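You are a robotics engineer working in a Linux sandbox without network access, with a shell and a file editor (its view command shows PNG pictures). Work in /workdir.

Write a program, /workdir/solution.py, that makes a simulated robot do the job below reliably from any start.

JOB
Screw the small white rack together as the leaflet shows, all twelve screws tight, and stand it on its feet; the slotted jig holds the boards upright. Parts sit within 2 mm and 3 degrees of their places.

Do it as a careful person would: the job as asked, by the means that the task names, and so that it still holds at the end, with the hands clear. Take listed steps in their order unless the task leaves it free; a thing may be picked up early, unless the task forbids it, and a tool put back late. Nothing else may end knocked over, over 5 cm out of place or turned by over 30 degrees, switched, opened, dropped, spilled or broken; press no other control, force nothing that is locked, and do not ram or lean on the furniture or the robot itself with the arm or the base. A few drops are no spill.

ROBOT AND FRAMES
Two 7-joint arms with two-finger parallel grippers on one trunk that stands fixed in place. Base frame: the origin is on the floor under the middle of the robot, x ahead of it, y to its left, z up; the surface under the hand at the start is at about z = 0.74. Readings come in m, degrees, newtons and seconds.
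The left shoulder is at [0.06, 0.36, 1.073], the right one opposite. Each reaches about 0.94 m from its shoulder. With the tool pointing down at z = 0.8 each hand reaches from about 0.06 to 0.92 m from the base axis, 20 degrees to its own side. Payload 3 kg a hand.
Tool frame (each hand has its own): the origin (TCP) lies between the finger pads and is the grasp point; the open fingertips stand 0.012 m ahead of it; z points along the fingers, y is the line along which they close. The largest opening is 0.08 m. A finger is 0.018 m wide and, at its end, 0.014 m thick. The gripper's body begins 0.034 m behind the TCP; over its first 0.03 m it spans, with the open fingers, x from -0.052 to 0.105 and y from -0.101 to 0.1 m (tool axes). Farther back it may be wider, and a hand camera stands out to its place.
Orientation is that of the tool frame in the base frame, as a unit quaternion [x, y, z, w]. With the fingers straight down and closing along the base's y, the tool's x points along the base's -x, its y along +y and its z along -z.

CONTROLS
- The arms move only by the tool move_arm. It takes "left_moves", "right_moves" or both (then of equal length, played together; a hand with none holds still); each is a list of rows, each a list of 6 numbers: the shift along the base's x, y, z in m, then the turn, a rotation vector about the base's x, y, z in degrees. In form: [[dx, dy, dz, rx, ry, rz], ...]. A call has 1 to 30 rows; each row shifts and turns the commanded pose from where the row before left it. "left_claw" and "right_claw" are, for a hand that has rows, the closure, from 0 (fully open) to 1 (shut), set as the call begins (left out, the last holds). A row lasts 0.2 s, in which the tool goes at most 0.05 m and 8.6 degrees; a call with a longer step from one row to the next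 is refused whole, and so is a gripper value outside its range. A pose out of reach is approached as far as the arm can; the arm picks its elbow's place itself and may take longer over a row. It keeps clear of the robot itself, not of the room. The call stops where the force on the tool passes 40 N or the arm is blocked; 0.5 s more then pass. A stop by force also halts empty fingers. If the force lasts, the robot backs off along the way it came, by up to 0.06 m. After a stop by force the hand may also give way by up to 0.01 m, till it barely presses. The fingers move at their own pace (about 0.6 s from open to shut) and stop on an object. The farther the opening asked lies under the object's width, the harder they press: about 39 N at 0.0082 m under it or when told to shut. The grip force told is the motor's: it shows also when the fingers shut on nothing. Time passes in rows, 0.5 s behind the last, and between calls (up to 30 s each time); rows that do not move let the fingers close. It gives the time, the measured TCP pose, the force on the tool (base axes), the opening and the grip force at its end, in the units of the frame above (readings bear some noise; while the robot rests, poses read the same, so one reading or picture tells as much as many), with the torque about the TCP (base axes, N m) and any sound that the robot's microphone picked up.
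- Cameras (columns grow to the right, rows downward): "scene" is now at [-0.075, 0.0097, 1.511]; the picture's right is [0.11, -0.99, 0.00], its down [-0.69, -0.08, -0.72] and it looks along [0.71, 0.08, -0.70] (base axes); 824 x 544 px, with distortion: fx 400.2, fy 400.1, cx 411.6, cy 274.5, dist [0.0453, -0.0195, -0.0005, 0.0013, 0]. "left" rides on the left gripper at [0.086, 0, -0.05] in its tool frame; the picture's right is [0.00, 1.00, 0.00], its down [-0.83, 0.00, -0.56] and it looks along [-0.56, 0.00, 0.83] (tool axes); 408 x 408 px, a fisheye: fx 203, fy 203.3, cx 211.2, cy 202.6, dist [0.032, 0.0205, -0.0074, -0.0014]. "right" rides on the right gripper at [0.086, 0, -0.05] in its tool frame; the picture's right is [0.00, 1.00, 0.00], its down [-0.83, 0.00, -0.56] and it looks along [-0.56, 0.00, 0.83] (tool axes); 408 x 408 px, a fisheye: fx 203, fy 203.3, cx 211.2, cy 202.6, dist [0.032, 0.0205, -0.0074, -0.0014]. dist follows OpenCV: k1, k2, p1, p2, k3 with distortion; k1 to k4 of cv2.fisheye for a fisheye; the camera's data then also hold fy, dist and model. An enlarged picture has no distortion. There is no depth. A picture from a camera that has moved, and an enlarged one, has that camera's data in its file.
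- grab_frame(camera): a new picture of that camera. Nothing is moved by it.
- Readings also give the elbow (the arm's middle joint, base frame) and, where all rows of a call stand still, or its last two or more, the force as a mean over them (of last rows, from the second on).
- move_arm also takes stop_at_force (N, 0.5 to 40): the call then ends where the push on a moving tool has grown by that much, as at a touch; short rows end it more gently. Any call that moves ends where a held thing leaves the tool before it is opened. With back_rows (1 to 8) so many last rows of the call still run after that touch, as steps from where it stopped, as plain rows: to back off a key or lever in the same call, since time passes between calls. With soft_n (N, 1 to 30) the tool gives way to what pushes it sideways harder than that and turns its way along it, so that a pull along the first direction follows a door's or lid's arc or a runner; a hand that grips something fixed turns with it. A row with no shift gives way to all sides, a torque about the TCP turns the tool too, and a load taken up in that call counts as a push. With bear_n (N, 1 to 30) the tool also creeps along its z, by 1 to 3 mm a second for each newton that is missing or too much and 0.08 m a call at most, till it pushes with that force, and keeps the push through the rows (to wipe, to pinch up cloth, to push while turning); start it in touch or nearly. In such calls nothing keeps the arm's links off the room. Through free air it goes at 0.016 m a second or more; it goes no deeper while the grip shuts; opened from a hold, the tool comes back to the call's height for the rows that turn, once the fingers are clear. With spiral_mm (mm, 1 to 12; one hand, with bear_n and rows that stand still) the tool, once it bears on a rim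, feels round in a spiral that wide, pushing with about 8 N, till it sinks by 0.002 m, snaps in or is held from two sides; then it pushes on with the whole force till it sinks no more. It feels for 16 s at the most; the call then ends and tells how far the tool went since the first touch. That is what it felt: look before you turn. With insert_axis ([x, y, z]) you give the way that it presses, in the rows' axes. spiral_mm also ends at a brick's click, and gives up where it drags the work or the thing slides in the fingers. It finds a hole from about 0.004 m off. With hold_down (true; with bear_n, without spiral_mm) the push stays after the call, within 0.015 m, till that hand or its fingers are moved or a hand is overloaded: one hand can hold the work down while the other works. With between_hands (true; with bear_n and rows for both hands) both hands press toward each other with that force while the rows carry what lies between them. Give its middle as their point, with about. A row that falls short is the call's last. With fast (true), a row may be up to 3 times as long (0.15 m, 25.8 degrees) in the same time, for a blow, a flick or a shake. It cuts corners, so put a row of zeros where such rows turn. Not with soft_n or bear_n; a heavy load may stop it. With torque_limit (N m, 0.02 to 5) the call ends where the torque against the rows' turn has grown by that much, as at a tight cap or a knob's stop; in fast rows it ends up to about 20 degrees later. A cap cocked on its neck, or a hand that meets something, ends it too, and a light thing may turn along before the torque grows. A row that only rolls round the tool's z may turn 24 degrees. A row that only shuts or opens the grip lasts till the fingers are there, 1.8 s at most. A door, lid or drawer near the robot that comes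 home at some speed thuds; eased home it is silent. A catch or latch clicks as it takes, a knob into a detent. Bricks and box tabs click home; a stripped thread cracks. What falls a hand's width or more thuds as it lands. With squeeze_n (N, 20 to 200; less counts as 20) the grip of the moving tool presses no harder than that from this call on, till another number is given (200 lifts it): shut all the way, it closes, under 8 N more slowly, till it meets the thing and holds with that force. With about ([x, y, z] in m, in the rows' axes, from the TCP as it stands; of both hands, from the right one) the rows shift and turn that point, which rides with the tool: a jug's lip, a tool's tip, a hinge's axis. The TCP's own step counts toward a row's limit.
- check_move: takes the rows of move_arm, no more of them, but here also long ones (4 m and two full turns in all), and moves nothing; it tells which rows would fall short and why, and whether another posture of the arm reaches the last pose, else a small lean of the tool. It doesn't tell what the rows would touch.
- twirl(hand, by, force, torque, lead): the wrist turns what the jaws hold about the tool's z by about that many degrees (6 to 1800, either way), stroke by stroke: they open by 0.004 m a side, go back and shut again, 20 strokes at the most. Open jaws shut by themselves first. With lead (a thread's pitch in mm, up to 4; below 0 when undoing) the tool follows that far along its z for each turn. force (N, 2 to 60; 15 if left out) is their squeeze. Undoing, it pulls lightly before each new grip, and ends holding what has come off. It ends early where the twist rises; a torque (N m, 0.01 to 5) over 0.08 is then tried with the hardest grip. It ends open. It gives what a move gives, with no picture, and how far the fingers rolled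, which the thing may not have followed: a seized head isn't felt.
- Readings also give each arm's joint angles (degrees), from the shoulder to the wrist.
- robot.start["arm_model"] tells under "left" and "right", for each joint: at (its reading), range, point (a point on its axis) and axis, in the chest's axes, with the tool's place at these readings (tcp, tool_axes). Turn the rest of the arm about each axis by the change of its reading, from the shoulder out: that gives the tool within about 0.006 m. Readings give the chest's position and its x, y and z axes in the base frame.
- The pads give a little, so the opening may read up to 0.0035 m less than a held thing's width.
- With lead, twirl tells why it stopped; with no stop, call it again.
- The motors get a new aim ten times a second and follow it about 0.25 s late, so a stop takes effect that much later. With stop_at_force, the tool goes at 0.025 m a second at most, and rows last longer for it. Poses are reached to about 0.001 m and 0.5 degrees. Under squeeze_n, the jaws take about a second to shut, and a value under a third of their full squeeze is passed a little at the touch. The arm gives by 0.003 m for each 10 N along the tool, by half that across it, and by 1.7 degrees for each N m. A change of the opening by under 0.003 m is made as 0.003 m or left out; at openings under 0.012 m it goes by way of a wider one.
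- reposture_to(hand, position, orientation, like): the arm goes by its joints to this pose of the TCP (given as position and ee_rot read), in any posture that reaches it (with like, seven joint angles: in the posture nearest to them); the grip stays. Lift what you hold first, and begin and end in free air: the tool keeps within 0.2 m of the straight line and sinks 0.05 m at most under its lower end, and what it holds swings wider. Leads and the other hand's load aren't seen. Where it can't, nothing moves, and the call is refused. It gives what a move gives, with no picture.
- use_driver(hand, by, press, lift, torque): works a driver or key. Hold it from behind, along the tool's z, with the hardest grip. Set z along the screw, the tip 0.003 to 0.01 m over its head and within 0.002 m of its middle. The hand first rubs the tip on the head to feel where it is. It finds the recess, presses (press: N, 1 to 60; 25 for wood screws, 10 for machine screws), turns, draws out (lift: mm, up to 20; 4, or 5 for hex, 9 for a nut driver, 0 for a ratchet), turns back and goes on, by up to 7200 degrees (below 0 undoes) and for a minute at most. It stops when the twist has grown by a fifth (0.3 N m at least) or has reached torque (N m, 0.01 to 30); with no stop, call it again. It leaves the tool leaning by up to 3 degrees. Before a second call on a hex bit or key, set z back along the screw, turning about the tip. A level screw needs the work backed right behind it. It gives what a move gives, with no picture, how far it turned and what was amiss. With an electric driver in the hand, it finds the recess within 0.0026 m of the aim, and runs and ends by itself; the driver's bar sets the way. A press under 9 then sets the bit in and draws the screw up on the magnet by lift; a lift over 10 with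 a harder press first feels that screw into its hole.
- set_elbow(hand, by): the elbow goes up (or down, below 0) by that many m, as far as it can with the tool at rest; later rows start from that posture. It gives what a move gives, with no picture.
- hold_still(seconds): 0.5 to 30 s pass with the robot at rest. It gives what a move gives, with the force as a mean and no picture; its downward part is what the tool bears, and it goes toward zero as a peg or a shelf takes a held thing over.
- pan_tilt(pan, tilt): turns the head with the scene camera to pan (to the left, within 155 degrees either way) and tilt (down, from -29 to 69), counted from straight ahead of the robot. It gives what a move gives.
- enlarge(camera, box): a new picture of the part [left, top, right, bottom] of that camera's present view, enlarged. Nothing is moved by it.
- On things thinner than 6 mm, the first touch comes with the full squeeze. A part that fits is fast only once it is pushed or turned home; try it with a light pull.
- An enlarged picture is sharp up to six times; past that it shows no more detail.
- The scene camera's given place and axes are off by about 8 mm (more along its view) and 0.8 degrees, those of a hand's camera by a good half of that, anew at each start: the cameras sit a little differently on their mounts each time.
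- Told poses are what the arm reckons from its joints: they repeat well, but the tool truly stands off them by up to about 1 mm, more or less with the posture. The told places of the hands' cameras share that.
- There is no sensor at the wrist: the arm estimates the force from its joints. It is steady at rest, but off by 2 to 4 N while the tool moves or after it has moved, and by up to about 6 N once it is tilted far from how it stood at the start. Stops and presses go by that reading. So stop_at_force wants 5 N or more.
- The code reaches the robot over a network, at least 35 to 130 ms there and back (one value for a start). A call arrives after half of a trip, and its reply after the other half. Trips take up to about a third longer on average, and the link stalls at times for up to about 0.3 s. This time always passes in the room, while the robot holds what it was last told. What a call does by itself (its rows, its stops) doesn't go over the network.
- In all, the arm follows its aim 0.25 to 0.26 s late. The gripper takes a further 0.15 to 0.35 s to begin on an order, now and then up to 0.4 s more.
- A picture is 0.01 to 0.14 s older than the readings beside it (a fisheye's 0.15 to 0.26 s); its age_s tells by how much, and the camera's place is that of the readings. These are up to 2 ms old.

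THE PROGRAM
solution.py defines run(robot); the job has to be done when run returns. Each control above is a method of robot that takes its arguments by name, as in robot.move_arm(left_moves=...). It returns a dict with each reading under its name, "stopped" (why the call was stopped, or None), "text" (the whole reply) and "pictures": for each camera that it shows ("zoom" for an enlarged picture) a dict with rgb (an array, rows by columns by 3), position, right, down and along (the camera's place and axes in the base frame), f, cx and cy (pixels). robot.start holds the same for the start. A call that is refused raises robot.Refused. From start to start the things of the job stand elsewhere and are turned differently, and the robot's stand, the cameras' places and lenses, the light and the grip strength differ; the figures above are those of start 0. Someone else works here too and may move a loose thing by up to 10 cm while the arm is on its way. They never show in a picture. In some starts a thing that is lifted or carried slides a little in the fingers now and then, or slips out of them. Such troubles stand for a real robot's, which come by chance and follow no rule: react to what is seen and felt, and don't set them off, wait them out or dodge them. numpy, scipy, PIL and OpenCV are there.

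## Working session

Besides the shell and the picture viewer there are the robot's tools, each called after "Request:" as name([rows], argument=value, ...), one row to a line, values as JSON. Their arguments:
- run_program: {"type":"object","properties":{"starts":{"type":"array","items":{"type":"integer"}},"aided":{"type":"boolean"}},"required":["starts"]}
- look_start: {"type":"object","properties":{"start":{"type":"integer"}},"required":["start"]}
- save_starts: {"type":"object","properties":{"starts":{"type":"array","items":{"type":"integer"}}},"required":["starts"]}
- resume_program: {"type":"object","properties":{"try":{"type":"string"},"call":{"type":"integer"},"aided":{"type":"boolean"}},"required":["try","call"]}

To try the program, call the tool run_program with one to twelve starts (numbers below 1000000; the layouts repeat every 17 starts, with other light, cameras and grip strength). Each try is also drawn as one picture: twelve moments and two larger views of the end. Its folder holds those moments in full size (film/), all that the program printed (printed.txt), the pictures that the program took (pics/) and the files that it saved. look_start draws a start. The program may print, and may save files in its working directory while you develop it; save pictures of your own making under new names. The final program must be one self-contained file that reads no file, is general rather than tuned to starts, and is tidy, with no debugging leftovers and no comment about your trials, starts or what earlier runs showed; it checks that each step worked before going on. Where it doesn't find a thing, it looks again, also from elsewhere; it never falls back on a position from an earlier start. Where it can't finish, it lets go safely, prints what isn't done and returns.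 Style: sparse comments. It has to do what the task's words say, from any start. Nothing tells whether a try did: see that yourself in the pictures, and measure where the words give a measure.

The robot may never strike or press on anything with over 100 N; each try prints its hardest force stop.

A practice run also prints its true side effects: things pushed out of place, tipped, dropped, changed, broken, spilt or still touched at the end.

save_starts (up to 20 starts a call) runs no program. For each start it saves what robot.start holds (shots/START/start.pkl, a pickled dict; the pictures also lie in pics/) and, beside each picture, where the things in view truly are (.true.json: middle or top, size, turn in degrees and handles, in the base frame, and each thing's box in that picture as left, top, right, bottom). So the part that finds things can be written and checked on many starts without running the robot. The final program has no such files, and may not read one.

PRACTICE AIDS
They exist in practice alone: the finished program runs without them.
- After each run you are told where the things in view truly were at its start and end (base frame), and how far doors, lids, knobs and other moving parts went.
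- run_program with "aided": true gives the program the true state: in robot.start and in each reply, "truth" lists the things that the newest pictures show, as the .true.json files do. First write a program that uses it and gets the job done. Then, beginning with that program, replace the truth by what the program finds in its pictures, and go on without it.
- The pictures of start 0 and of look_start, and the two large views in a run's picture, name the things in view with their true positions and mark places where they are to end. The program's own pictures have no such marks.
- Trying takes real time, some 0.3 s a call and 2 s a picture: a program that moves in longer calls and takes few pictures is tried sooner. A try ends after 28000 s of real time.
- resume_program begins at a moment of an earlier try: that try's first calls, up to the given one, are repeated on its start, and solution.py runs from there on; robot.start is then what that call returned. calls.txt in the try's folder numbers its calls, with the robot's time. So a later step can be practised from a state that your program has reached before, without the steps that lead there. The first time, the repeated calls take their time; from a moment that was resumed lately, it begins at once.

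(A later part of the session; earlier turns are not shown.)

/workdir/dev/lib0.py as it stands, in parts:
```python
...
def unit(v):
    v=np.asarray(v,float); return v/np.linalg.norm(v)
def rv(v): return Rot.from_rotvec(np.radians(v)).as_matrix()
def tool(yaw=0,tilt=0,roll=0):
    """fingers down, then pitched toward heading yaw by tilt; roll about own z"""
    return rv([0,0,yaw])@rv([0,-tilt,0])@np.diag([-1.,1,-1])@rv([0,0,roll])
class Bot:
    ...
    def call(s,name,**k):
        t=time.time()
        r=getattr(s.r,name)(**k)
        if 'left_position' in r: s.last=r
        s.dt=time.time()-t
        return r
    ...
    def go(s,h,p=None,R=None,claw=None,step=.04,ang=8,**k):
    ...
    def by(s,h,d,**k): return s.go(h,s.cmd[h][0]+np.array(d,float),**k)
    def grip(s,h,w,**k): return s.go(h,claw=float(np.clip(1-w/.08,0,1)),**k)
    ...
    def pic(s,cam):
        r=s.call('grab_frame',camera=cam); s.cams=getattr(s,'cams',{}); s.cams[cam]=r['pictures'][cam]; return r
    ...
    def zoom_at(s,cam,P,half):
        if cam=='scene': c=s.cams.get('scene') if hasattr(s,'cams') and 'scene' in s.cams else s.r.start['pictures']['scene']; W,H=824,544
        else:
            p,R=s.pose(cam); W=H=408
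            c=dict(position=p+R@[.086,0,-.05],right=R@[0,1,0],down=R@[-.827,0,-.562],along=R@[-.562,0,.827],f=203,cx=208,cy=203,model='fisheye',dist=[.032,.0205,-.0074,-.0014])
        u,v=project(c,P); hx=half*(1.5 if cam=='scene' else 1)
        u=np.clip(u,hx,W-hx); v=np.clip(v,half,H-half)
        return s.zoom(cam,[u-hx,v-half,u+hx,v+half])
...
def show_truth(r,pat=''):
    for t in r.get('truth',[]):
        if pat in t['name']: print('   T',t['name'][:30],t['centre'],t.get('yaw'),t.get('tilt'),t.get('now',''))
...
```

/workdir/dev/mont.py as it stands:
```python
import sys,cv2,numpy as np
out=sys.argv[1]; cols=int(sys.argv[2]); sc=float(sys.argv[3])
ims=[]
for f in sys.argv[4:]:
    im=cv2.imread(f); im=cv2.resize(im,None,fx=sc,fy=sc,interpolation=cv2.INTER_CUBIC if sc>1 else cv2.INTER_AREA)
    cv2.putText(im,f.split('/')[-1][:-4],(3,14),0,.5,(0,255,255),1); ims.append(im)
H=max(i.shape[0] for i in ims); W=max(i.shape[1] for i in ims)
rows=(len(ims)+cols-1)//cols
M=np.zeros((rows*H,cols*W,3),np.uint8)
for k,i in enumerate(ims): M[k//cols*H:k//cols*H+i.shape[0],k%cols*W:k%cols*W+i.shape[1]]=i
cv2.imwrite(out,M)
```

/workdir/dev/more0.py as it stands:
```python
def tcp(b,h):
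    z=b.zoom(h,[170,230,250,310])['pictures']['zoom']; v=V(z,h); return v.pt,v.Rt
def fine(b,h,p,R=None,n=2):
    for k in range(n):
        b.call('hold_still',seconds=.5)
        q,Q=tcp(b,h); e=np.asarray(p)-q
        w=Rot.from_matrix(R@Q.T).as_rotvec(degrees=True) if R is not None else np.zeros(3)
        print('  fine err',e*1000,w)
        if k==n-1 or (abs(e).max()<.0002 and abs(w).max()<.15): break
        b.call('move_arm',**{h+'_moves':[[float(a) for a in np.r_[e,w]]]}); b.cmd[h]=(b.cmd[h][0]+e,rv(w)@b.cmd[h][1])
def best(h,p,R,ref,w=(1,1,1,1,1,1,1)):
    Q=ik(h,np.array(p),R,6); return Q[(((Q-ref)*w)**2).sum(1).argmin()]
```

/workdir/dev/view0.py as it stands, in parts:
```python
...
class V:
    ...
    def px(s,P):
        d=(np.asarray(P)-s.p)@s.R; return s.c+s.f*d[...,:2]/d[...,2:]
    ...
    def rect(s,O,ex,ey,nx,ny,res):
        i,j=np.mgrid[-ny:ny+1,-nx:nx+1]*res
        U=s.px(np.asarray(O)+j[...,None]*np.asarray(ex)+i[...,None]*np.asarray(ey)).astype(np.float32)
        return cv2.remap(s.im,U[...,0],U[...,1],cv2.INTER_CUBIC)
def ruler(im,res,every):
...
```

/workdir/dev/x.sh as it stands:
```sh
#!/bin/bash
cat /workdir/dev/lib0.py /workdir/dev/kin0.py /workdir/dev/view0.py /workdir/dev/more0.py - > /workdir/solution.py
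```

```bash
cd /workdir; python - <<'E'
import json
for s in range(17):
    T={}
    for c in('scene','left','right'):
        for t in json.load(open(f'shots/{s}/pics/000_{c}.true.json'))['things']:
            T[(t['name'],tuple(t['centre']))]=t
    o=[]
    for (n,c),t in T.items():
        if n in('small ladder frame','slotted jig','screw holder'): o.append('%s %.3f %.3f %d'%(n.split()[-1],c[0],c[1],t['yaw']))
    print(s,' | '.join(sorted(o)))
E
```

```text
0 frame 0.645 0.100 -90 | frame 0.725 0.346 174 | holder 0.730 -0.200 -90 | jig 0.810 0.103 -85
1 frame 0.645 0.000 -90 | frame 0.735 0.258 -4 | jig 0.787 0.015 -91
2 frame 0.695 0.100 -90 | frame 0.782 0.358 -6 | holder 0.780 -0.200 -90
3 frame 0.645 -0.050 -90 | frame 0.716 0.196 0 | holder 0.730 -0.350 -90 | jig 0.797 -0.038 -90
4 frame 0.695 0.000 -90 | frame 0.790 0.261 -3 | holder 0.780 -0.300 -90
5 frame 0.695 0.050 -90 | frame 0.774 0.307 -2 | holder 0.780 -0.250 -90 | jig 0.853 0.042 -85
6 frame 0.672 0.048 -90 | frame 0.781 0.313 4 | holder 0.780 -0.250 -90 | jig 0.851 0.052 -86
7 frame 0.722 0.014 79 | frame 0.876 0.261 -177 | holder 0.830 -0.300 -90
8 frame 0.637 -0.010 86 | frame 0.731 0.231 -1 | holder 0.730 -0.300 -90 | jig 0.804 0.009 -86
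9 frame 0.664 0.064 93 | frame 0.790 0.303 0 | holder 0.780 -0.250 -90 | jig 0.858 0.061 -95
10 frame 0.645 0.000 -90 | frame 0.713 0.263 0 | holder 0.730 -0.300 -90 | jig 0.803 -0.024 -95
11 frame 0.695 0.000 -90 | frame 0.752 0.241 10 | holder 0.780 -0.300 -90 | jig 0.855 -0.002 -94
12 frame 0.645 0.000 -90 | frame 0.756 0.260 173 | holder 0.730 -0.300 -90 | jig 0.795 -0.003 -93
13 frame 0.695 0.000 -90 | frame 0.788 0.256 -1 | holder 0.780 -0.300 -90 | jig 0.847 0.024 -88
14 frame 0.645 0.050 -90 | frame 0.726 0.299 177 | holder 0.730 -0.250 -90 | jig 0.789 0.045 -88
15 frame 0.645 0.000 -90 | frame 0.727 0.247 2 | holder 0.730 -0.300 -90 | jig 0.800 -0.028 -88
16 frame 0.597 -0.078 -92 | frame 0.750 0.189 171 | holder 0.730 -0.350 -90 | jig 0.782 -0.052 -93
```

```bash
cd /workdir; dev/x.sh <<'EOF'
def run(robot):
    b=Bot(robot)
    H=np.array([.6531,-.3147,.744]); T=np.array([.6818,-.3064,.742]); d=unit((T-H)*[1,1,0])
    R=tool(np.degrees(np.arctan2(d[1],d[0])),0)
    c=H+d*.000; c[2]=.7407; p=c-R@[0,0,.012]
    b.go('right',p+[0,0,.06],R,claw=1-.016/.08)
    b.go('right',p+[0,0,.012],step=.02); fine(b,'right',p+[0,0,.012],R,2)
    b.zoom_at('right',c,34)
    b.by('right',[0,0,-.012],step=.004); fine(b,'right',p,R,1)
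    b.zoom_at('right',c,34)
    b.grip('right',0,squeeze_n=20); b.zoom_at('right',c,34)
    b.by('right',[0,0,.06],step=.02); b.zoom_at('right',c+[0,0,.06],34)
    g=np.array([0,0,.0089])
    def at(P,R): return np.array(P)-R@g
    X=.5925
    R1=tool(0,-35)
    b.go('right',at([X-.032,-.25,.81],R1),R1)
    b.go('right',at([X-.032,-.25,.775],R1),R1,step=.012)
    r=b.zoom_at('scene',[X,-.25,.775],45); show_truth(r,'screw')
    r=b.call('hold_still',seconds=.5); print(r['right_ft_force'])
    for x,z in((.022,.777),(.014,.785),(.002,.79)):
        b.go('right',at([X-x,-.25,z],R1),R1,step=.004)
        r=b.zoom_at('right',[X-x,-.25,z],45); show_truth(r,'screw')
    for t in(-15,5,25):
        R1=tool(0,t); b.go('right',at([X-.002,-.25,.79],R1),R1,ang=5)
        r=b.zoom_at('right',[X,-.25,.78],45); show_truth(r,'screw')
    b.by('right',[-.01,0,.03])
    r=b.zoom_at('right',[X-.01,-.25,.805],45); show_truth(r,'screw')
    r=b.zoom_at('scene',[X,-.25,.775],45)
EOF
```

```text
(no output)
```

Request:
run_program(starts=[0], aided=true)

```text
start 0: the program ran to its end; ended at 25 s after 35 calls; force stops 0; side effects: dr wood1 is still touched; picture: runs/010_start0/film.png
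truly, at the start (base frame, m): small ladder frame middle [0.645, 0.1, 0.747], turned -90.0 degrees; small shelf board middle [0.732, 0.559, 0.795], turned 3.0 degrees; small shelf board middle [0.735, 0.509, 0.795], turned 3.0 degrees; small shelf board middle [0.738, 0.459, 0.795], turned 3.0 degrees; small ladder frame middle [0.725, 0.346, 0.765], turned 174.0 degrees; electric cross screwdriver middle [0.822, -0.156, 0.901], turned -90.0 degrees; cross screwdriver middle [0.824, -0.245, 0.843], turned -90.0 degrees; way bar (green end pushed in: it drives in; red: o middle [0.817, -0.156, 0.85], slid to 0.005 (shut -0.005, open 0.005); screw holder middle [0.73, -0.2, 0.775], turned -90.0 degrees; electric cross screwdriver shaft middle [0.823, -0.155, 0.797], turned to -0.1 degrees (shut 0.0, open 360.0); shelf board insert middle [0.74, 0.434, 0.755], turned -87.0 degrees; slotted jig middle [0.81, 0.103, 0.76], turned -85.0 degrees
truly, at the end (base frame, m): small ladder frame middle [0.645, 0.1, 0.747], turned -90.0 degrees; small shelf board middle [0.732, 0.559, 0.795], turned 3.0 degrees; small shelf board middle [0.735, 0.509, 0.795], turned 3.0 degrees; small shelf board middle [0.738, 0.459, 0.795], turned 3.0 degrees; small ladder frame middle [0.725, 0.346, 0.765], turned 174.0 degrees; black screw middle [0.581, -0.247, 0.804], turned -12.0 degrees; black screw middle [0.739, -0.224, 0.751], turned 43.0 degrees; black screw middle [0.774, -0.24, 0.751], turned -126.0 degrees; black screw middle [0.774, -0.093, 0.743], turned -80.0 degrees; black screw middle [0.665, -0.085, 0.743], turned -32.0 degrees; black screw middle [0.772, -0.134, 0.751], turned 16.0 degrees; black screw middle [0.711, -0.084, 0.743], turned -89.0 degrees; black screw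 middle [0.66, -0.267, 0.763], turned -99.0 degrees; black screw middle [0.751, -0.104, 0.747], turned 124.0 degrees; black screw middle [0.743, -0.273, 0.751], turned 36.0 degrees; black screw middle [0.745, -0.19, 0.751], turned 116.0 degrees
truly, parts that move: way bar (green end pushed in: it drives in; red: o slides from -5 (shut) to 5 (open) mm: 5 at the start, 5 to 5 on the way, 5 at the end; electric cross screwdriver shaft turns from 0 (shut) to 360 (open) degrees: -0.1 at the start, -0.1 to -0.1 on the way, -0.1 at the end
0.797] None None -0.1
   T electric cross screwdriver [0.822, -0.156, 0.901] -90.0 1 
right t=19.3 aim [ 0.5956 -0.25    0.7973] err [ 0.1952  0.3    -1.0905] F [-0.9, 2.4, -1.6] w 0.0061 32.3 q [6.8, 42.7, 3.5, 95.9, 3.3, 75.8, 7.8] None 4.2s []
   T black screw [0.591, -0.248, 0.773] -12.0 6 
   T screw holder [0.73, -0.2, 0.775] -90.0 0 
   T cross screwdriver [0.824, -0.245, 0.843] -90.0 1 
   T electric cross screwdriver sha [0.823, -0.155, 0.797] None None -0.1
   T electric cross screwdriver [0.822, -0.156, 0.901] -90.0 1 
right t=20.8 aim [ 0.5928 -0.25    0.7986] err [-0.3035 -0.1    -0.9967] F [1.6, 0.6, -0.4] w 0.0061 32.7 q [8.4, 31.4, 2.7, 116.1, 1.7, 47.1, 9.4] None 4.3s []
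   T black screw [0.591, -0.248, 0.774] -12.0 7 
   T screw holder [0.73, -0.2, 0.775] -90.0 0 
   T cross screwdriver [0.824, -0.245, 0.843] -90.0 1 
   T electric cross screwdriver sha [0.823, -0.155, 0.797] None None -0.1
   T electric cross screwdriver [0.822, -0.156, 0.901] -90.0 1 
right t=22.4 aim [ 0.5897 -0.25    0.7989] err [ 0.1757  0.2    -0.4661] F [1.2, -1.0, 0.7] w 0.0063 32.9 q [12.2, 26.1, -0.5, 131.5, -2.4, 17.4, 13.9] None 4.6s []
   T black screw [0.591, -0.248, 0.774] -12.0 8 
   T black screw [0.704, -0.267, 0.763] -95.0 3 
   T screw holder [0.73, -0.2, 0.775] -90.0 0 
   T cross screwdriver [0.824, -0.245, 0.843] -90.0 1 
   T electric cross screwdriver sha [0.823, -0.155, 0.797] None None -0.1
   T electric cross screwdriver [0.822, -0.156, 0.901] -90.0 1 
right t=24.2 aim [ 0.5867 -0.25    0.7981] err [-0.7387  0.5    -0.8661] F [0.7, -2.6, 0.8] w 0.0063 32.9 q [29.2, 29.4, -16.6, 141.4, -5.5, -14.2, 21.9] None 5.7s []
   T black screw [0.591, -0.246, 0.774] -12.0 12 
   T screw holder [0.73, -0.2, 0.775] -90.0 0 
   T cross screwdriver [0.824, -0.245, 0.843] -90.0 1 
   T electric cross screwdriver sha [0.823, -0.155, 0.797] None None -0.1
   T electric cross screwdriver [0.822, -0.156, 0.901] -90.0 1 
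right t=25.0 aim [ 0.5767 -0.25    0.8281] err [-0.2387 -0.6    -1.5661] F [0.6, -1.6, 0.1] w 0.0063 32.6 q [32.1, 23.5, -19.3, 144.9, -4.8, -11.5, 20.8] None 1.4s []
   T black screw [0.581, -0.247, 0.804] -12.0 12 
   T black screw [0.66, -0.267, 0.763] -99.0 2 
   T black screw [0.704, -0.267, 0.763] -90.0 3 
   T screw holder [0.73, -0.2, 0.775] -90.0 0 
   T cross screwdriver [0.824, -0.245, 0.843] -90.0 1 
   T electric cross screwdriver sha [0.823, -0.155, 0.797] None None -0.1
   T electric cross screwdriver [0.822, -0.156, 0.901] -90.0 1
```

```bash
cd /workdir; grep -v -e driver -e 'way bar' runs/010_start0/printed.txt | cut -c1-200 | head -60; python dev/mont.py /tmp/a.png 5 .8 $(ls runs/010_start0/pics/*_zoom.png | xargs -n1 sh -c 'python -c "import cv2,sys; im=cv2.imread(sys.argv[1]); print(sys.argv[1] if im.shape[1]==408 else \"\")" $0')
```

```text
right t=1.8 aim [ 0.6531 -0.3147  0.8127] err [ 0.4 -0.2  0.1] F [-0.4, -0.1, 1.6] w 0.0156 0.0 q [1.1, 31.0, 3.1, 117.1, -2.6, 31.8, -10.0] None 1.1s []
right t=2.9 aim [ 0.6531 -0.3147  0.7647] err [ 0.   0.2 -0.4] F [-0.3, -0.3, 1.2] w 0.0156 0.2 q [1.6, 37.3, 2.6, 115.4, -3.2, 27.1, -9.5] None 0.7s []
  fine err [-0.6161 -0.3354  0.1428] [-0.0693  0.2958  0.1194]
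  fine err [-0.5539 -0.2158  0.1037] [-0.0041 -0.2118 -0.3915]
right t=7.3 aim [ 0.6525 -0.315   0.7528] err [0.6161 0.4354 7.7572] F [-8.5, -2.5, 17.7] w 0.0158 0.5 q [0.7, 37.9, 3.4, 115.2, -2.8, 26.8, -10.9] None 3.4s []
  fine err [-0.3835 -0.2333 -8.3567] [-0.4804  0.3121 -0.4599]
right t=10.1 aim [ 0.6531 -0.3146  0.7606] err [-0.3 -0.5 -6.8] F [0.0, -1.7, 4.4] w 0.0063 32.9 q [1.9, 38.8, 2.3, 114.7, -3.5, 26.9, -9.4] None 4.0s []
right t=11.5 aim [ 0.6528 -0.3151  0.8138] err [-0.5  0.2 -1.2] F [2.2, -1.5, -0.8] w 0.0063 32.7 q [1.4, 31.0, 2.9, 117.0, -2.9, 32.4, -9.7] None 1.2s []
right t=13.3 aim [ 0.5656 -0.25    0.8173] err [-0.3048  0.5    -0.5905] F [1.1, 2.2, -1.8] w 0.0063 33.5 q [6.9, 36.1, 3.8, 104.4, 3.8, 73.9, 8.1] None 1.7s []
right t=14.4 aim [ 0.5656 -0.25    0.7823] err [-0.4048  0.5    -0.8905] F [1.3, 1.7, 0.5] w 0.0063 33.2 q [7.0, 40.2, 3.7, 103.5, 3.7, 70.7, 7.8] None 1.2s []
   T black screw [0.571, -0.248, 0.764] -18.0 51 
   T black screw [0.774, -0.093, 0.743] -80.0 86 
   T black screw [0.665, -0.085, 0.743] -32.0 86 
   T black screw [0.772, -0.134, 0.751] 16.0 86 
   T black screw [0.711, -0.084, 0.743] -89.0 86 
   T black screw [0.75, -0.104, 0.747] 131.0 64 
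   T screw holder [0.73, -0.2, 0.775] -90.0 0 
[1.2, 1.8, 0.6]
right t=16.7 aim [ 0.5756 -0.25    0.7843] err [-0.5048  0.8    -1.7905] F [-0.9, 2.6, -0.6] w 0.0063 33.1 q [6.9, 41.4, 3.6, 101.0, 3.6, 72.1, 7.8] None 1.9s []
   T black screw [0.581, -0.248, 0.765] -17.0 51 
   T screw holder [0.73, -0.2, 0.775] -90.0 0 
right t=17.9 aim [ 0.5836 -0.25    0.7923] err [ 0.0952  0.4    -0.7905] F [0.7, 2.5, -1.6] w 0.0061 32.3 q [6.8, 41.5, 3.6, 99.1, 3.5, 73.8, 7.8] None 4.7s []
   T black screw [0.585, -0.248, 0.77] -14.0 29 
   T screw holder [0.73, -0.2, 0.775] -90.0 0 
right t=19.3 aim [ 0.5956 -0.25    0.7973] err [ 0.1952  0.3    -1.0905] F [-0.9, 2.4, -1.6] w 0.0061 32.3 q [6.8, 42.7, 3.5, 95.9, 3.3, 75.8, 7.8] None 4.2s []
   T black screw [0.591, -0.248, 0.773] -12.0 6 
   T screw holder [0.73, -0.2, 0.775] -90.0 0 
right t=20.8 aim [ 0.5928 -0.25    0.7986] err [-0.3035 -0.1    -0.9967] F [1.6, 0.6, -0.4] w 0.0061 32.7 q [8.4, 31.4, 2.7, 116.1, 1.7, 47.1, 9.4] None 4.3s []
   T black screw [0.591, -0.248, 0.774] -12.0 7 
   T screw holder [0.73, -0.2, 0.775] -90.0 0 
right t=22.4 aim [ 0.5897 -0.25    0.7989] err [ 0.1757  0.2    -0.4661] F [1.2, -1.0, 0.7] w 0.0063 32.9 q [12.2, 26.1, -0.5, 131.5, -2.4, 17.4, 13.9] None 4.6s []
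   T black screw [0.591, -0.248, 0.774] -12.0 8 
   T black screw [0.704, -0.267, 0.763] -95.0 3 
   T screw holder [0.73, -0.2, 0.775] -90.0 0 
right t=24.2 aim [ 0.5867 -0.25    0.7981] err [-0.7387  0.5    -0.8661] F [0.7, -2.6, 0.8] w 0.0063 32.9 q [29.2, 29.4, -16.6, 141.4, -5.5, -14.2, 21.9] None 5.7s []
   T black screw [0.591, -0.246, 0.774] -12.0 12 
   T screw holder [0.73, -0.2, 0.775] -90.0 0 
right t=25.0 aim [ 0.5767 -0.25    0.8281] err [-0.2387 -0.6    -1.5661] F [0.6, -1.6, 0.1] w 0.0063 32.6 q [32.1, 23.5, -19.3, 144.9, -4.8, -11.5, 20.8] None 1.4s []
   T black screw [0.581, -0.247, 0.804] -12.0 12 
   T black screw [0.66, -0.267, 0.763] -99.0 2 
   T black screw [0.704, -0.267, 0.763] -90.0 3 
   T screw holder [0.73, -0.2, 0.775] -90.0 0 
```

View /tmp/a.png

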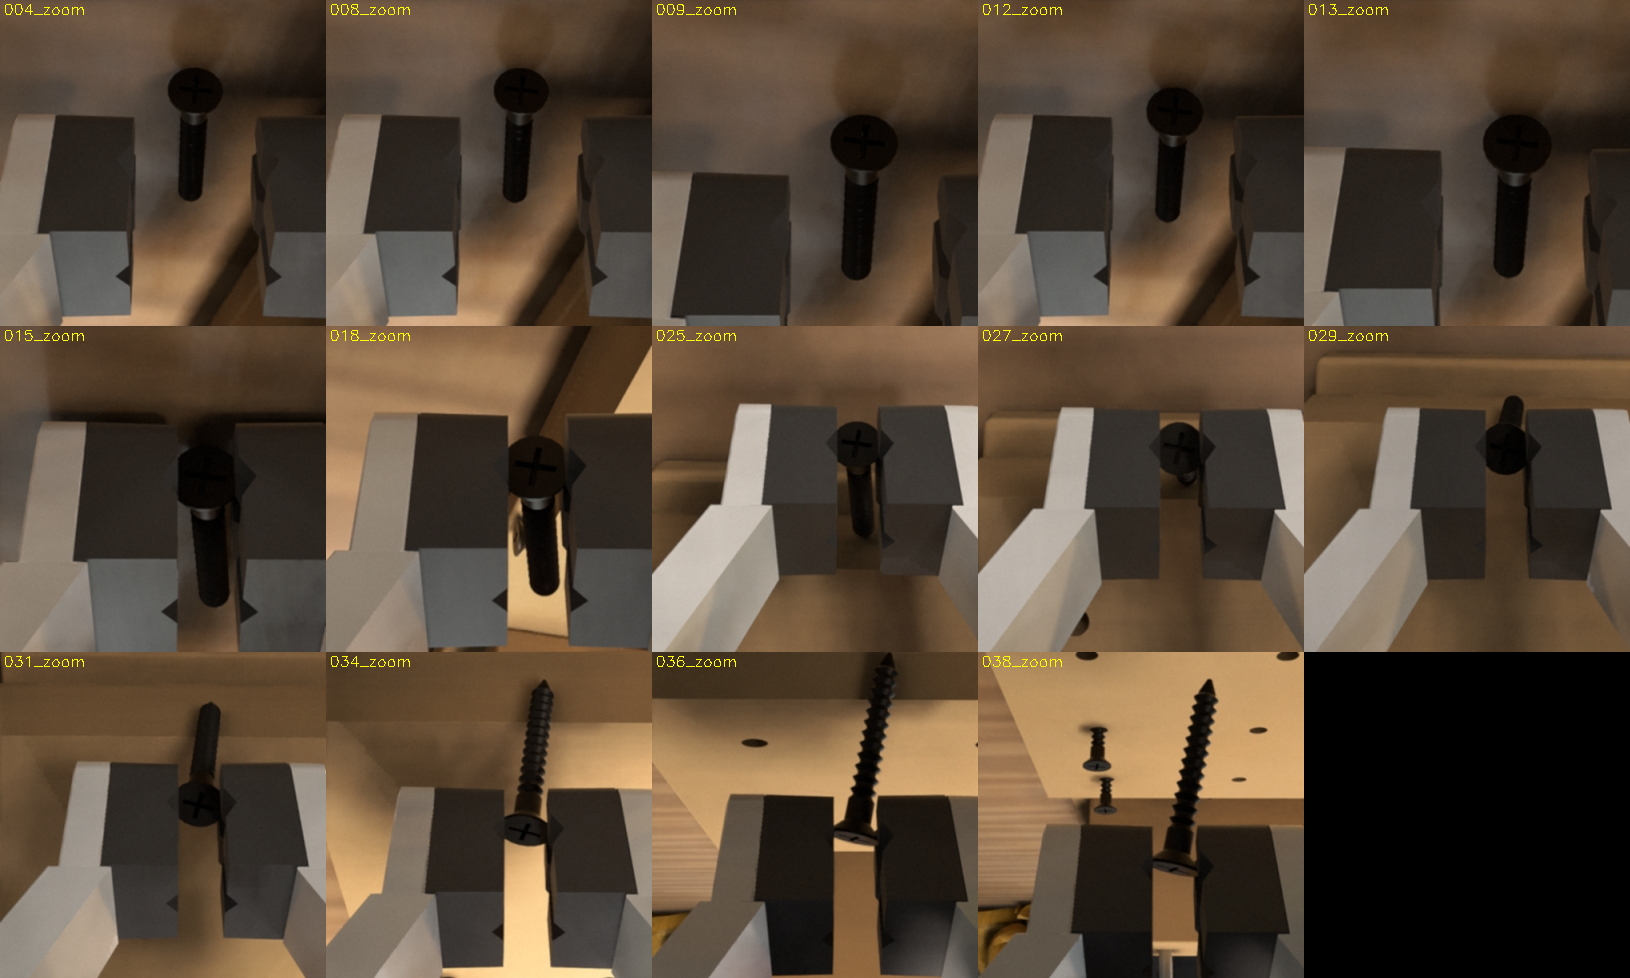

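```bash
cd /workdir; ls runs/006_start7/ runs/006_start7/pics; cat runs/006_start7/calls.txt | cut -c1-300; cut -c1-250 runs/006_start7/printed.txt | head -20; cat runs/006_start7/pics/*scene.json | head -c 1500
```

```text
runs/006_start7/:
calls.txt
film
film.png
pics
printed.txt
solution.py

runs/006_start7/pics:
000_left.json
000_left.png
000_right.json
000_right.png
000_scene.json
000_scene.png
006_scene.json
006_scene.png
008_scene.json
008_scene.png
1 2.4 s move_arm
2 3.6 s move_arm
3 4.6 s set_elbow
4 6.5 s pan_tilt
5 6.6 s grab_frame
6 9.2 s pan_tilt
7 9.4 s grab_frame
wall 1798809329.2110298
right t=2.4 aim [ 0.55 -0.1   1.  ] err [-0.4 -1.1 -0.1] F [-0.2, -0.7, 0.6] w 0.08 0.0 q [12.6, 5.8, 15.5, 122.6, -1.9, 51.7, 29.3] None 1.1s []
left t=3.6 aim [0.5 0.2 1. ] err [-0.3  0.3 -0.1] F [0.1, 0.0, 1.9] w 0.08 0.0 q [16.3, -8.3, 3.6, 139.5, 0.7, 48.7, 19.4] None 0.6s []
[]
[]
wall 1798809336.42706 7.216030120849609
{"position": [-0.0734, -0.0026, 1.5129], "right": [-0.0279, -0.9996, 0.0], "down": [-0.6808, 0.019, -0.7322], "along": [0.7319, -0.0204, -0.6811], "f": 377.9, "cx": 411.6, "cy": 274.5, "fy": 377.8, "dist": [0.0453, -0.0195, -0.0005, 0.0013, 0], "model": "radial", "age_s": 0.028}{"position": [-0.1174, -0.0807, 1.5177], "right": [-0.8662, -0.4996, 0.0], "down": [-0.3207, 0.556, -0.7668], "along": [0.3831, -0.6642, -0.6419], "f": 377.9, "cx": 411.6, "cy": 274.5, "fy": 377.8, "dist": [0.0453, -0.0195, -0.0005, 0.0013, 0], "model": "radial", "age_s": 0.032}{"position": [-0.1174, 0.0805, 1.5177], "right": [0.8657, -0.5006, 0.0], "down": [-0.3213, -0.5556, -0.7669], "along": [0.3839, 0.6638, -0.6418], "f": 377.9, "cx": 411.6, "cy": 274.5, "fy": 377.8, "dist": [0.0453, -0.0195, -0.0005, 0.0013, 0], "model": "radial", "age_s": 0.023}
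```

```bash
cd /workdir; dev/x.sh <<'EOF'
import io,contextlib
def run(robot):
    b=Bot(robot); log=[]
    def quiet(f,*a,**k):
        with contextlib.redirect_stdout(io.StringIO()): return f(*a,**k)
    quiet(b.go,'left',[.42,.55,1.05])
    # small steps
    quiet(b.go,'right',[.7,-.05,1.0],tool(20,25))
    b.call('hold_still',seconds=1); p0,R0=tcp(b,'right'); c=np.zeros(3)
    for d in [(.3,0,0)]*4+[(-.3,0,0)]*4+[(0,.3,0)]*4+[(0,-.3,0)]*4+[(0,0,.3)]*3+[(0,0,-.3)]*3+[(5,0,0),(-5,0,0),(0,5,0),(0,-5,0),(0,0,20),(0,0,-20)]:
        c+=d; b.call('move_arm',right_moves=[[d[0]/1000,d[1]/1000,d[2]/1000,0,0,0],[0]*6,[0]*6]); p,R=tcp(b,'right')
        print(c,((p-p0)*1000).round(2),Rot.from_matrix(R@R0.T).as_rotvec(degrees=True).round(2))
    # hand pictures from the scene camera
    b.call('pan_tilt',pan=-10,tilt=35); b.pic('scene')
    P=np.array([.55,-.12,1.0])
    for R in(tool(0,0),tool(0,-40),tool(90,0),rv([0,-35,0])@tool(90,0),tool(180,0)):
        quiet(b.go,'right',P,R,claw=.8); b.call('hold_still',seconds=.5)
        q,Q=tcp(b,'right'); z=b.zoom_at('scene',q+Q@[0,0,-.1],110)['pictures']['zoom']; log.append(('scene',z,q,Q,b.last['right_joint angles']))
    quiet(b.go,'right',P,tool(90,0)); quiet(b.go,'right',[.6,-.12,1.05],tool(0,0))
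    for R in(tool(0,0),tool(90,0)):
        quiet(b.go,'right',None,R); Rl=tool(-90,56); 
        quiet(b.go,'left',[.58,.25,1.10],Rl); b.call('hold_still',seconds=.5)
        q,Q=tcp(b,'right'); z=b.zoom_at('left',q+Q@[0,0,-.07],85)['pictures']['zoom']; log.append(('left',z,q,Q,b.last['right_joint angles']))
    pickle.dump(log,open('log.pkl','wb'))
EOF
```

```text
(no output)
```

Request:
run_program(starts=[0], aided=true)

```text
start 0: the program ran to its end; ended at 76 s after 94 calls; force stops 0; side effects: none; picture: runs/011_start0/film.png
truly, at the start (base frame, m): small ladder frame middle [0.645, 0.1, 0.747], turned -90.0 degrees; small shelf board middle [0.732, 0.559, 0.795], turned 3.0 degrees; small shelf board middle [0.735, 0.509, 0.795], turned 3.0 degrees; small shelf board middle [0.738, 0.459, 0.795], turned 3.0 degrees; small ladder frame middle [0.725, 0.346, 0.765], turned 174.0 degrees; electric cross screwdriver middle [0.822, -0.156, 0.901], turned -90.0 degrees; cross screwdriver middle [0.824, -0.245, 0.843], turned -90.0 degrees; way bar (green end pushed in: it drives in; red: o middle [0.817, -0.156, 0.85], slid to 0.005 (shut -0.005, open 0.005); screw holder middle [0.73, -0.2, 0.775], turned -90.0 degrees; electric cross screwdriver shaft middle [0.823, -0.155, 0.797], turned to -0.1 degrees (shut 0.0, open 360.0); shelf board insert middle [0.74, 0.434, 0.755], turned -87.0 degrees; slotted jig middle [0.81, 0.103, 0.76], turned -85.0 degrees
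truly, at the end (base frame, m): small ladder frame middle [0.645, 0.1, 0.747], turned -90.0 degrees; small shelf board middle [0.732, 0.559, 0.795], turned 3.0 degrees; small shelf board middle [0.735, 0.509, 0.795], turned 3.0 degrees; small shelf board middle [0.738, 0.459, 0.795], turned 3.0 degrees; small ladder frame middle [0.725, 0.346, 0.765], turned 174.0 degrees; black screw middle [0.666, -0.31, 0.743], turned -44.0 degrees; black screw middle [0.739, -0.224, 0.751], turned 44.0 degrees; black screw middle [0.774, -0.24, 0.751], turned -126.0 degrees; black screw middle [0.772, -0.134, 0.751], turned 16.0 degrees; black screw middle [0.659, -0.268, 0.763], turned -90.0 degrees; black screw middle [0.743, -0.274, 0.751], turned 36.0 degrees; black screw middle [0.745, -0.19, 0.751], turned 116.0 degrees; black screw middle [0.704, -0.268, 0.763], turned -90.0 degrees; electric cross screwdriver middle [0.822, -0.156, 0.901], turned -90.0 degrees; way bar (green end pushed in: it drives in; red: o middle [0.817, -0.156, 0.85], slid to 0.005 (shut -0.005, open 0.005); cross screwdriver middle [0.824, -0.245, 0.843], turned -90.0 degrees
truly, parts that move: way bar (green end pushed in: it drives in; red: o slides from -5 (shut) to 5 (open) mm: 5 at the start, 5 to 5 on the way, 5 at the end; electric cross screwdriver shaft turns from 0 (shut) to 360 (open) degrees: -0.1 at the start, -0.1 to -0.1 on the way, -0.1 at the end
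[0.3 0.  0. ] [ 0.89  0.11 -0.04] [-0.02  0.02  0.01]
[0.6 0.  0. ] [0.89 0.11 0.07] [-0.02  0.01  0.01]
[0.9 0.  0. ] [0.89 0.11 0.07] [-0.02  0.01  0.01]
[1.2 0.  0. ] [1.49 0.31 0.06] [0.   0.02 0.  ]
[0.9 0.  0. ] [1.49 0.31 0.06] [0.   0.03 0.  ]
[0.6 0.  0. ] [0.79 0.32 0.01] [-0.01 -0.01  0.02]
[0.3 0.  0. ] [ 0.8   0.2  -0.12] [-0.02  0.01  0.  ]
[-0.  0.  0.] [ 0.8   0.2  -0.12] [-0.02  0.01  0.  ]
[-0.   0.3  0. ] [ 0.8   0.2  -0.12] [-0.02  0.01  0.  ]
[-0.   0.6  0. ] [0.69 1.24 0.18] [-0.02  0.    0.02]
[-0.   0.9  0. ] [0.69 1.12 0.19] [-0.02  0.    0.02]
[-0.   1.2  0. ] [0.69 1.12 0.19] [-0.02  0.    0.02]
[-0.   0.9  0. ] [0.69 1.12 0.19] [-0.02  0.    0.02]
[-0.   0.6  0. ] [0.69 1.13 0.19] [-0.02  0.    0.02]
[-0.   0.3  0. ] [ 0.89  0.51 -0.03] [0.   0.02 0.  ]
[-0. -0.  0.] [ 0.89  0.51 -0.04] [-0.01  0.02  0.01]
[-0.  -0.   0.3] [ 0.89  0.51 -0.04] [-0.01  0.02  0.01]
[-0.  -0.   0.6] [-0.2   0.    0.97] [-0.02  0.01  0.  ]
[-0.  -0.   0.9] [-0.1   0.    0.97] [-0.02  0.01  0.  ]
[-0.  -0.   0.6] [-0.1   0.    0.97] [-0.02  0.01  0.  ]
[-0.  -0.   0.3] [-0.1   0.    0.97] [-0.02  0.01  0.  ]
[-0. -0. -0.] [-0.41  0.12 -0.02] [-0.01  0.01  0.01]
[ 5. -0. -0.] [ 5.59 -0.08 -0.04] [-0.01  0.02  0.01]
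[ 0. -0. -0.] [ 0.39  0.31 -0.34] [-0.02  0.02  0.01]
[ 0.  5. -0.] [-0.11  4.73 -0.13] [-0.03  0.01  0.02]
[ 0.  0. -0.] [ 0.3   0.   -0.01] [-0.    0.01  0.  ]
[ 0.  0. 20.] [ 0.6  0.3 20.3] [-0.01 -0.    0.  ]
[0. 0. 0.] [-0.01  0.22  0.57] [-0.01  0.02  0.01]
```

```bash
cd /workdir; cat > /tmp/o.py <<'E'
import pickle,sys,itertools
exec(open('/workdir/dev/lib0.py').read()); exec(open('/workdir/dev/view0.py').read())
log=pickle.load(open('runs/011_start0/log.pkl','rb'))
def box(im,v,q,Q,lo,hi,col):
    C=np.array(list(itertools.product(*zip(lo,hi)))); U=v.px(q+C@Q.T)
    for i in range(8):
        for k in(1,2,4):
            if not i&k: cv2.line(im,tuple(int(a) for a in U[i]),tuple(int(a) for a in U[i|k]),col,1,cv2.LINE_AA)
for n,(c,z,q,Q,j) in enumerate(log):
    v=V(z,'left' if c=='left' else None); im=np.ascontiguousarray(z['rgb'][:,:,::-1])
    im=cv2.convertScaleAbs(im,alpha=1.5)
    box(im,v,q,Q,(-.052,-.101,-.064),(.105,.1,-.034),(0,255,0))
    box(im,v,q,Q,(-.0316,-.101,-.1),(.0316,.1,-.034),(0,255,255))
    if c=='left': im=cv2.resize(im,None,fx=1.33,fy=1.33)
    cv2.imwrite(f'/tmp/h{n}.png',im)
E
python /tmp/o.py; python dev/mont.py /tmp/a.png 2 .9 /tmp/h[0-6].png
```

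```text
(no output)
```

View /tmp/a.png

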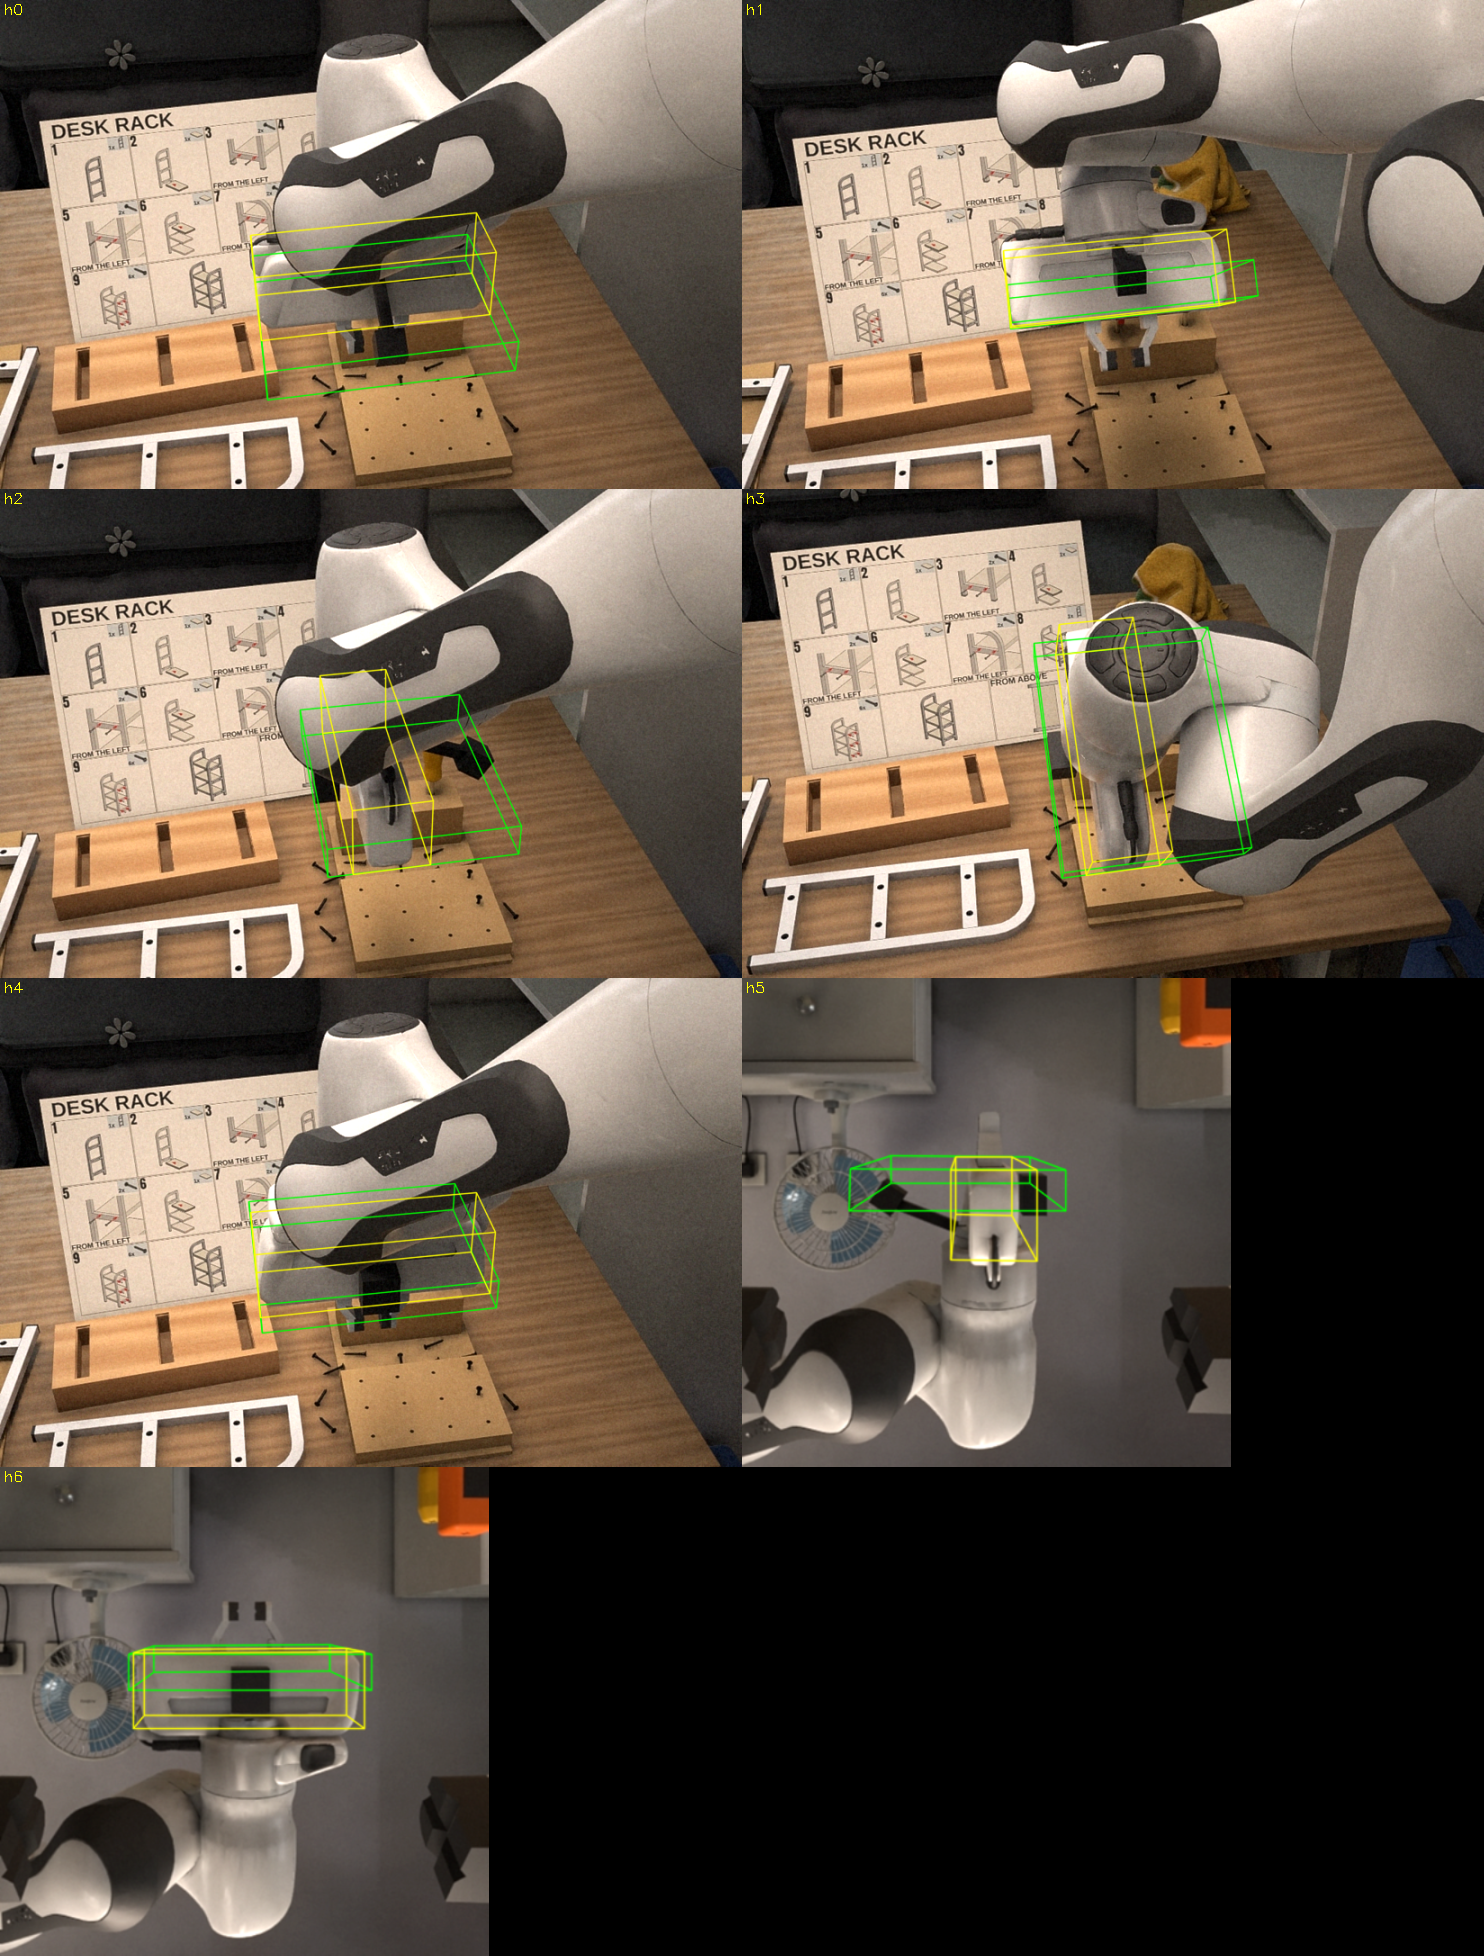

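```bash
cd /workdir; cat > /tmp/o.py <<'E'
import pickle,sys,itertools
exec(open('/workdir/dev/lib0.py').read()); exec(open('/workdir/dev/view0.py').read())
log=pickle.load(open('runs/011_start0/log.pkl','rb'))
c,z,q,Q,j=log[5]; v=V(z,'left'); print((v.p-q)@Q,j)
im=ruler(cv2.convertScaleAbs(v.rect(q+Q@[0,0,-.1],Q[:,0],-Q[:,2],380,380,.0005),alpha=1.6),.0005,.01); cv2.imwrite('/tmp/h0.png',im)
c,z,q,Q,j=log[6]; v=V(z,'left'); print((v.p-q)@Q,j)
im=ruler(cv2.convertScaleAbs(v.rect(q+Q@[0,0,-.1],Q[:,1],-Q[:,2],380,380,.0005),alpha=1.6),.0005,.01); cv2.imwrite('/tmp/h1.png',im)
E
python /tmp/o.py; python dev/mont.py /tmp/a.png 2 1 /tmp/h[0-1].png
```

```text
[ 0.0206  0.4623 -0.0073] [19.2, 8.4, 5.0, 111.1, -0.8, 60.3, 24.4]
[-0.4631  0.0244 -0.0084] [13.7, 8.7, 10.8, 110.7, -1.8, 60.9, -64.5]
```

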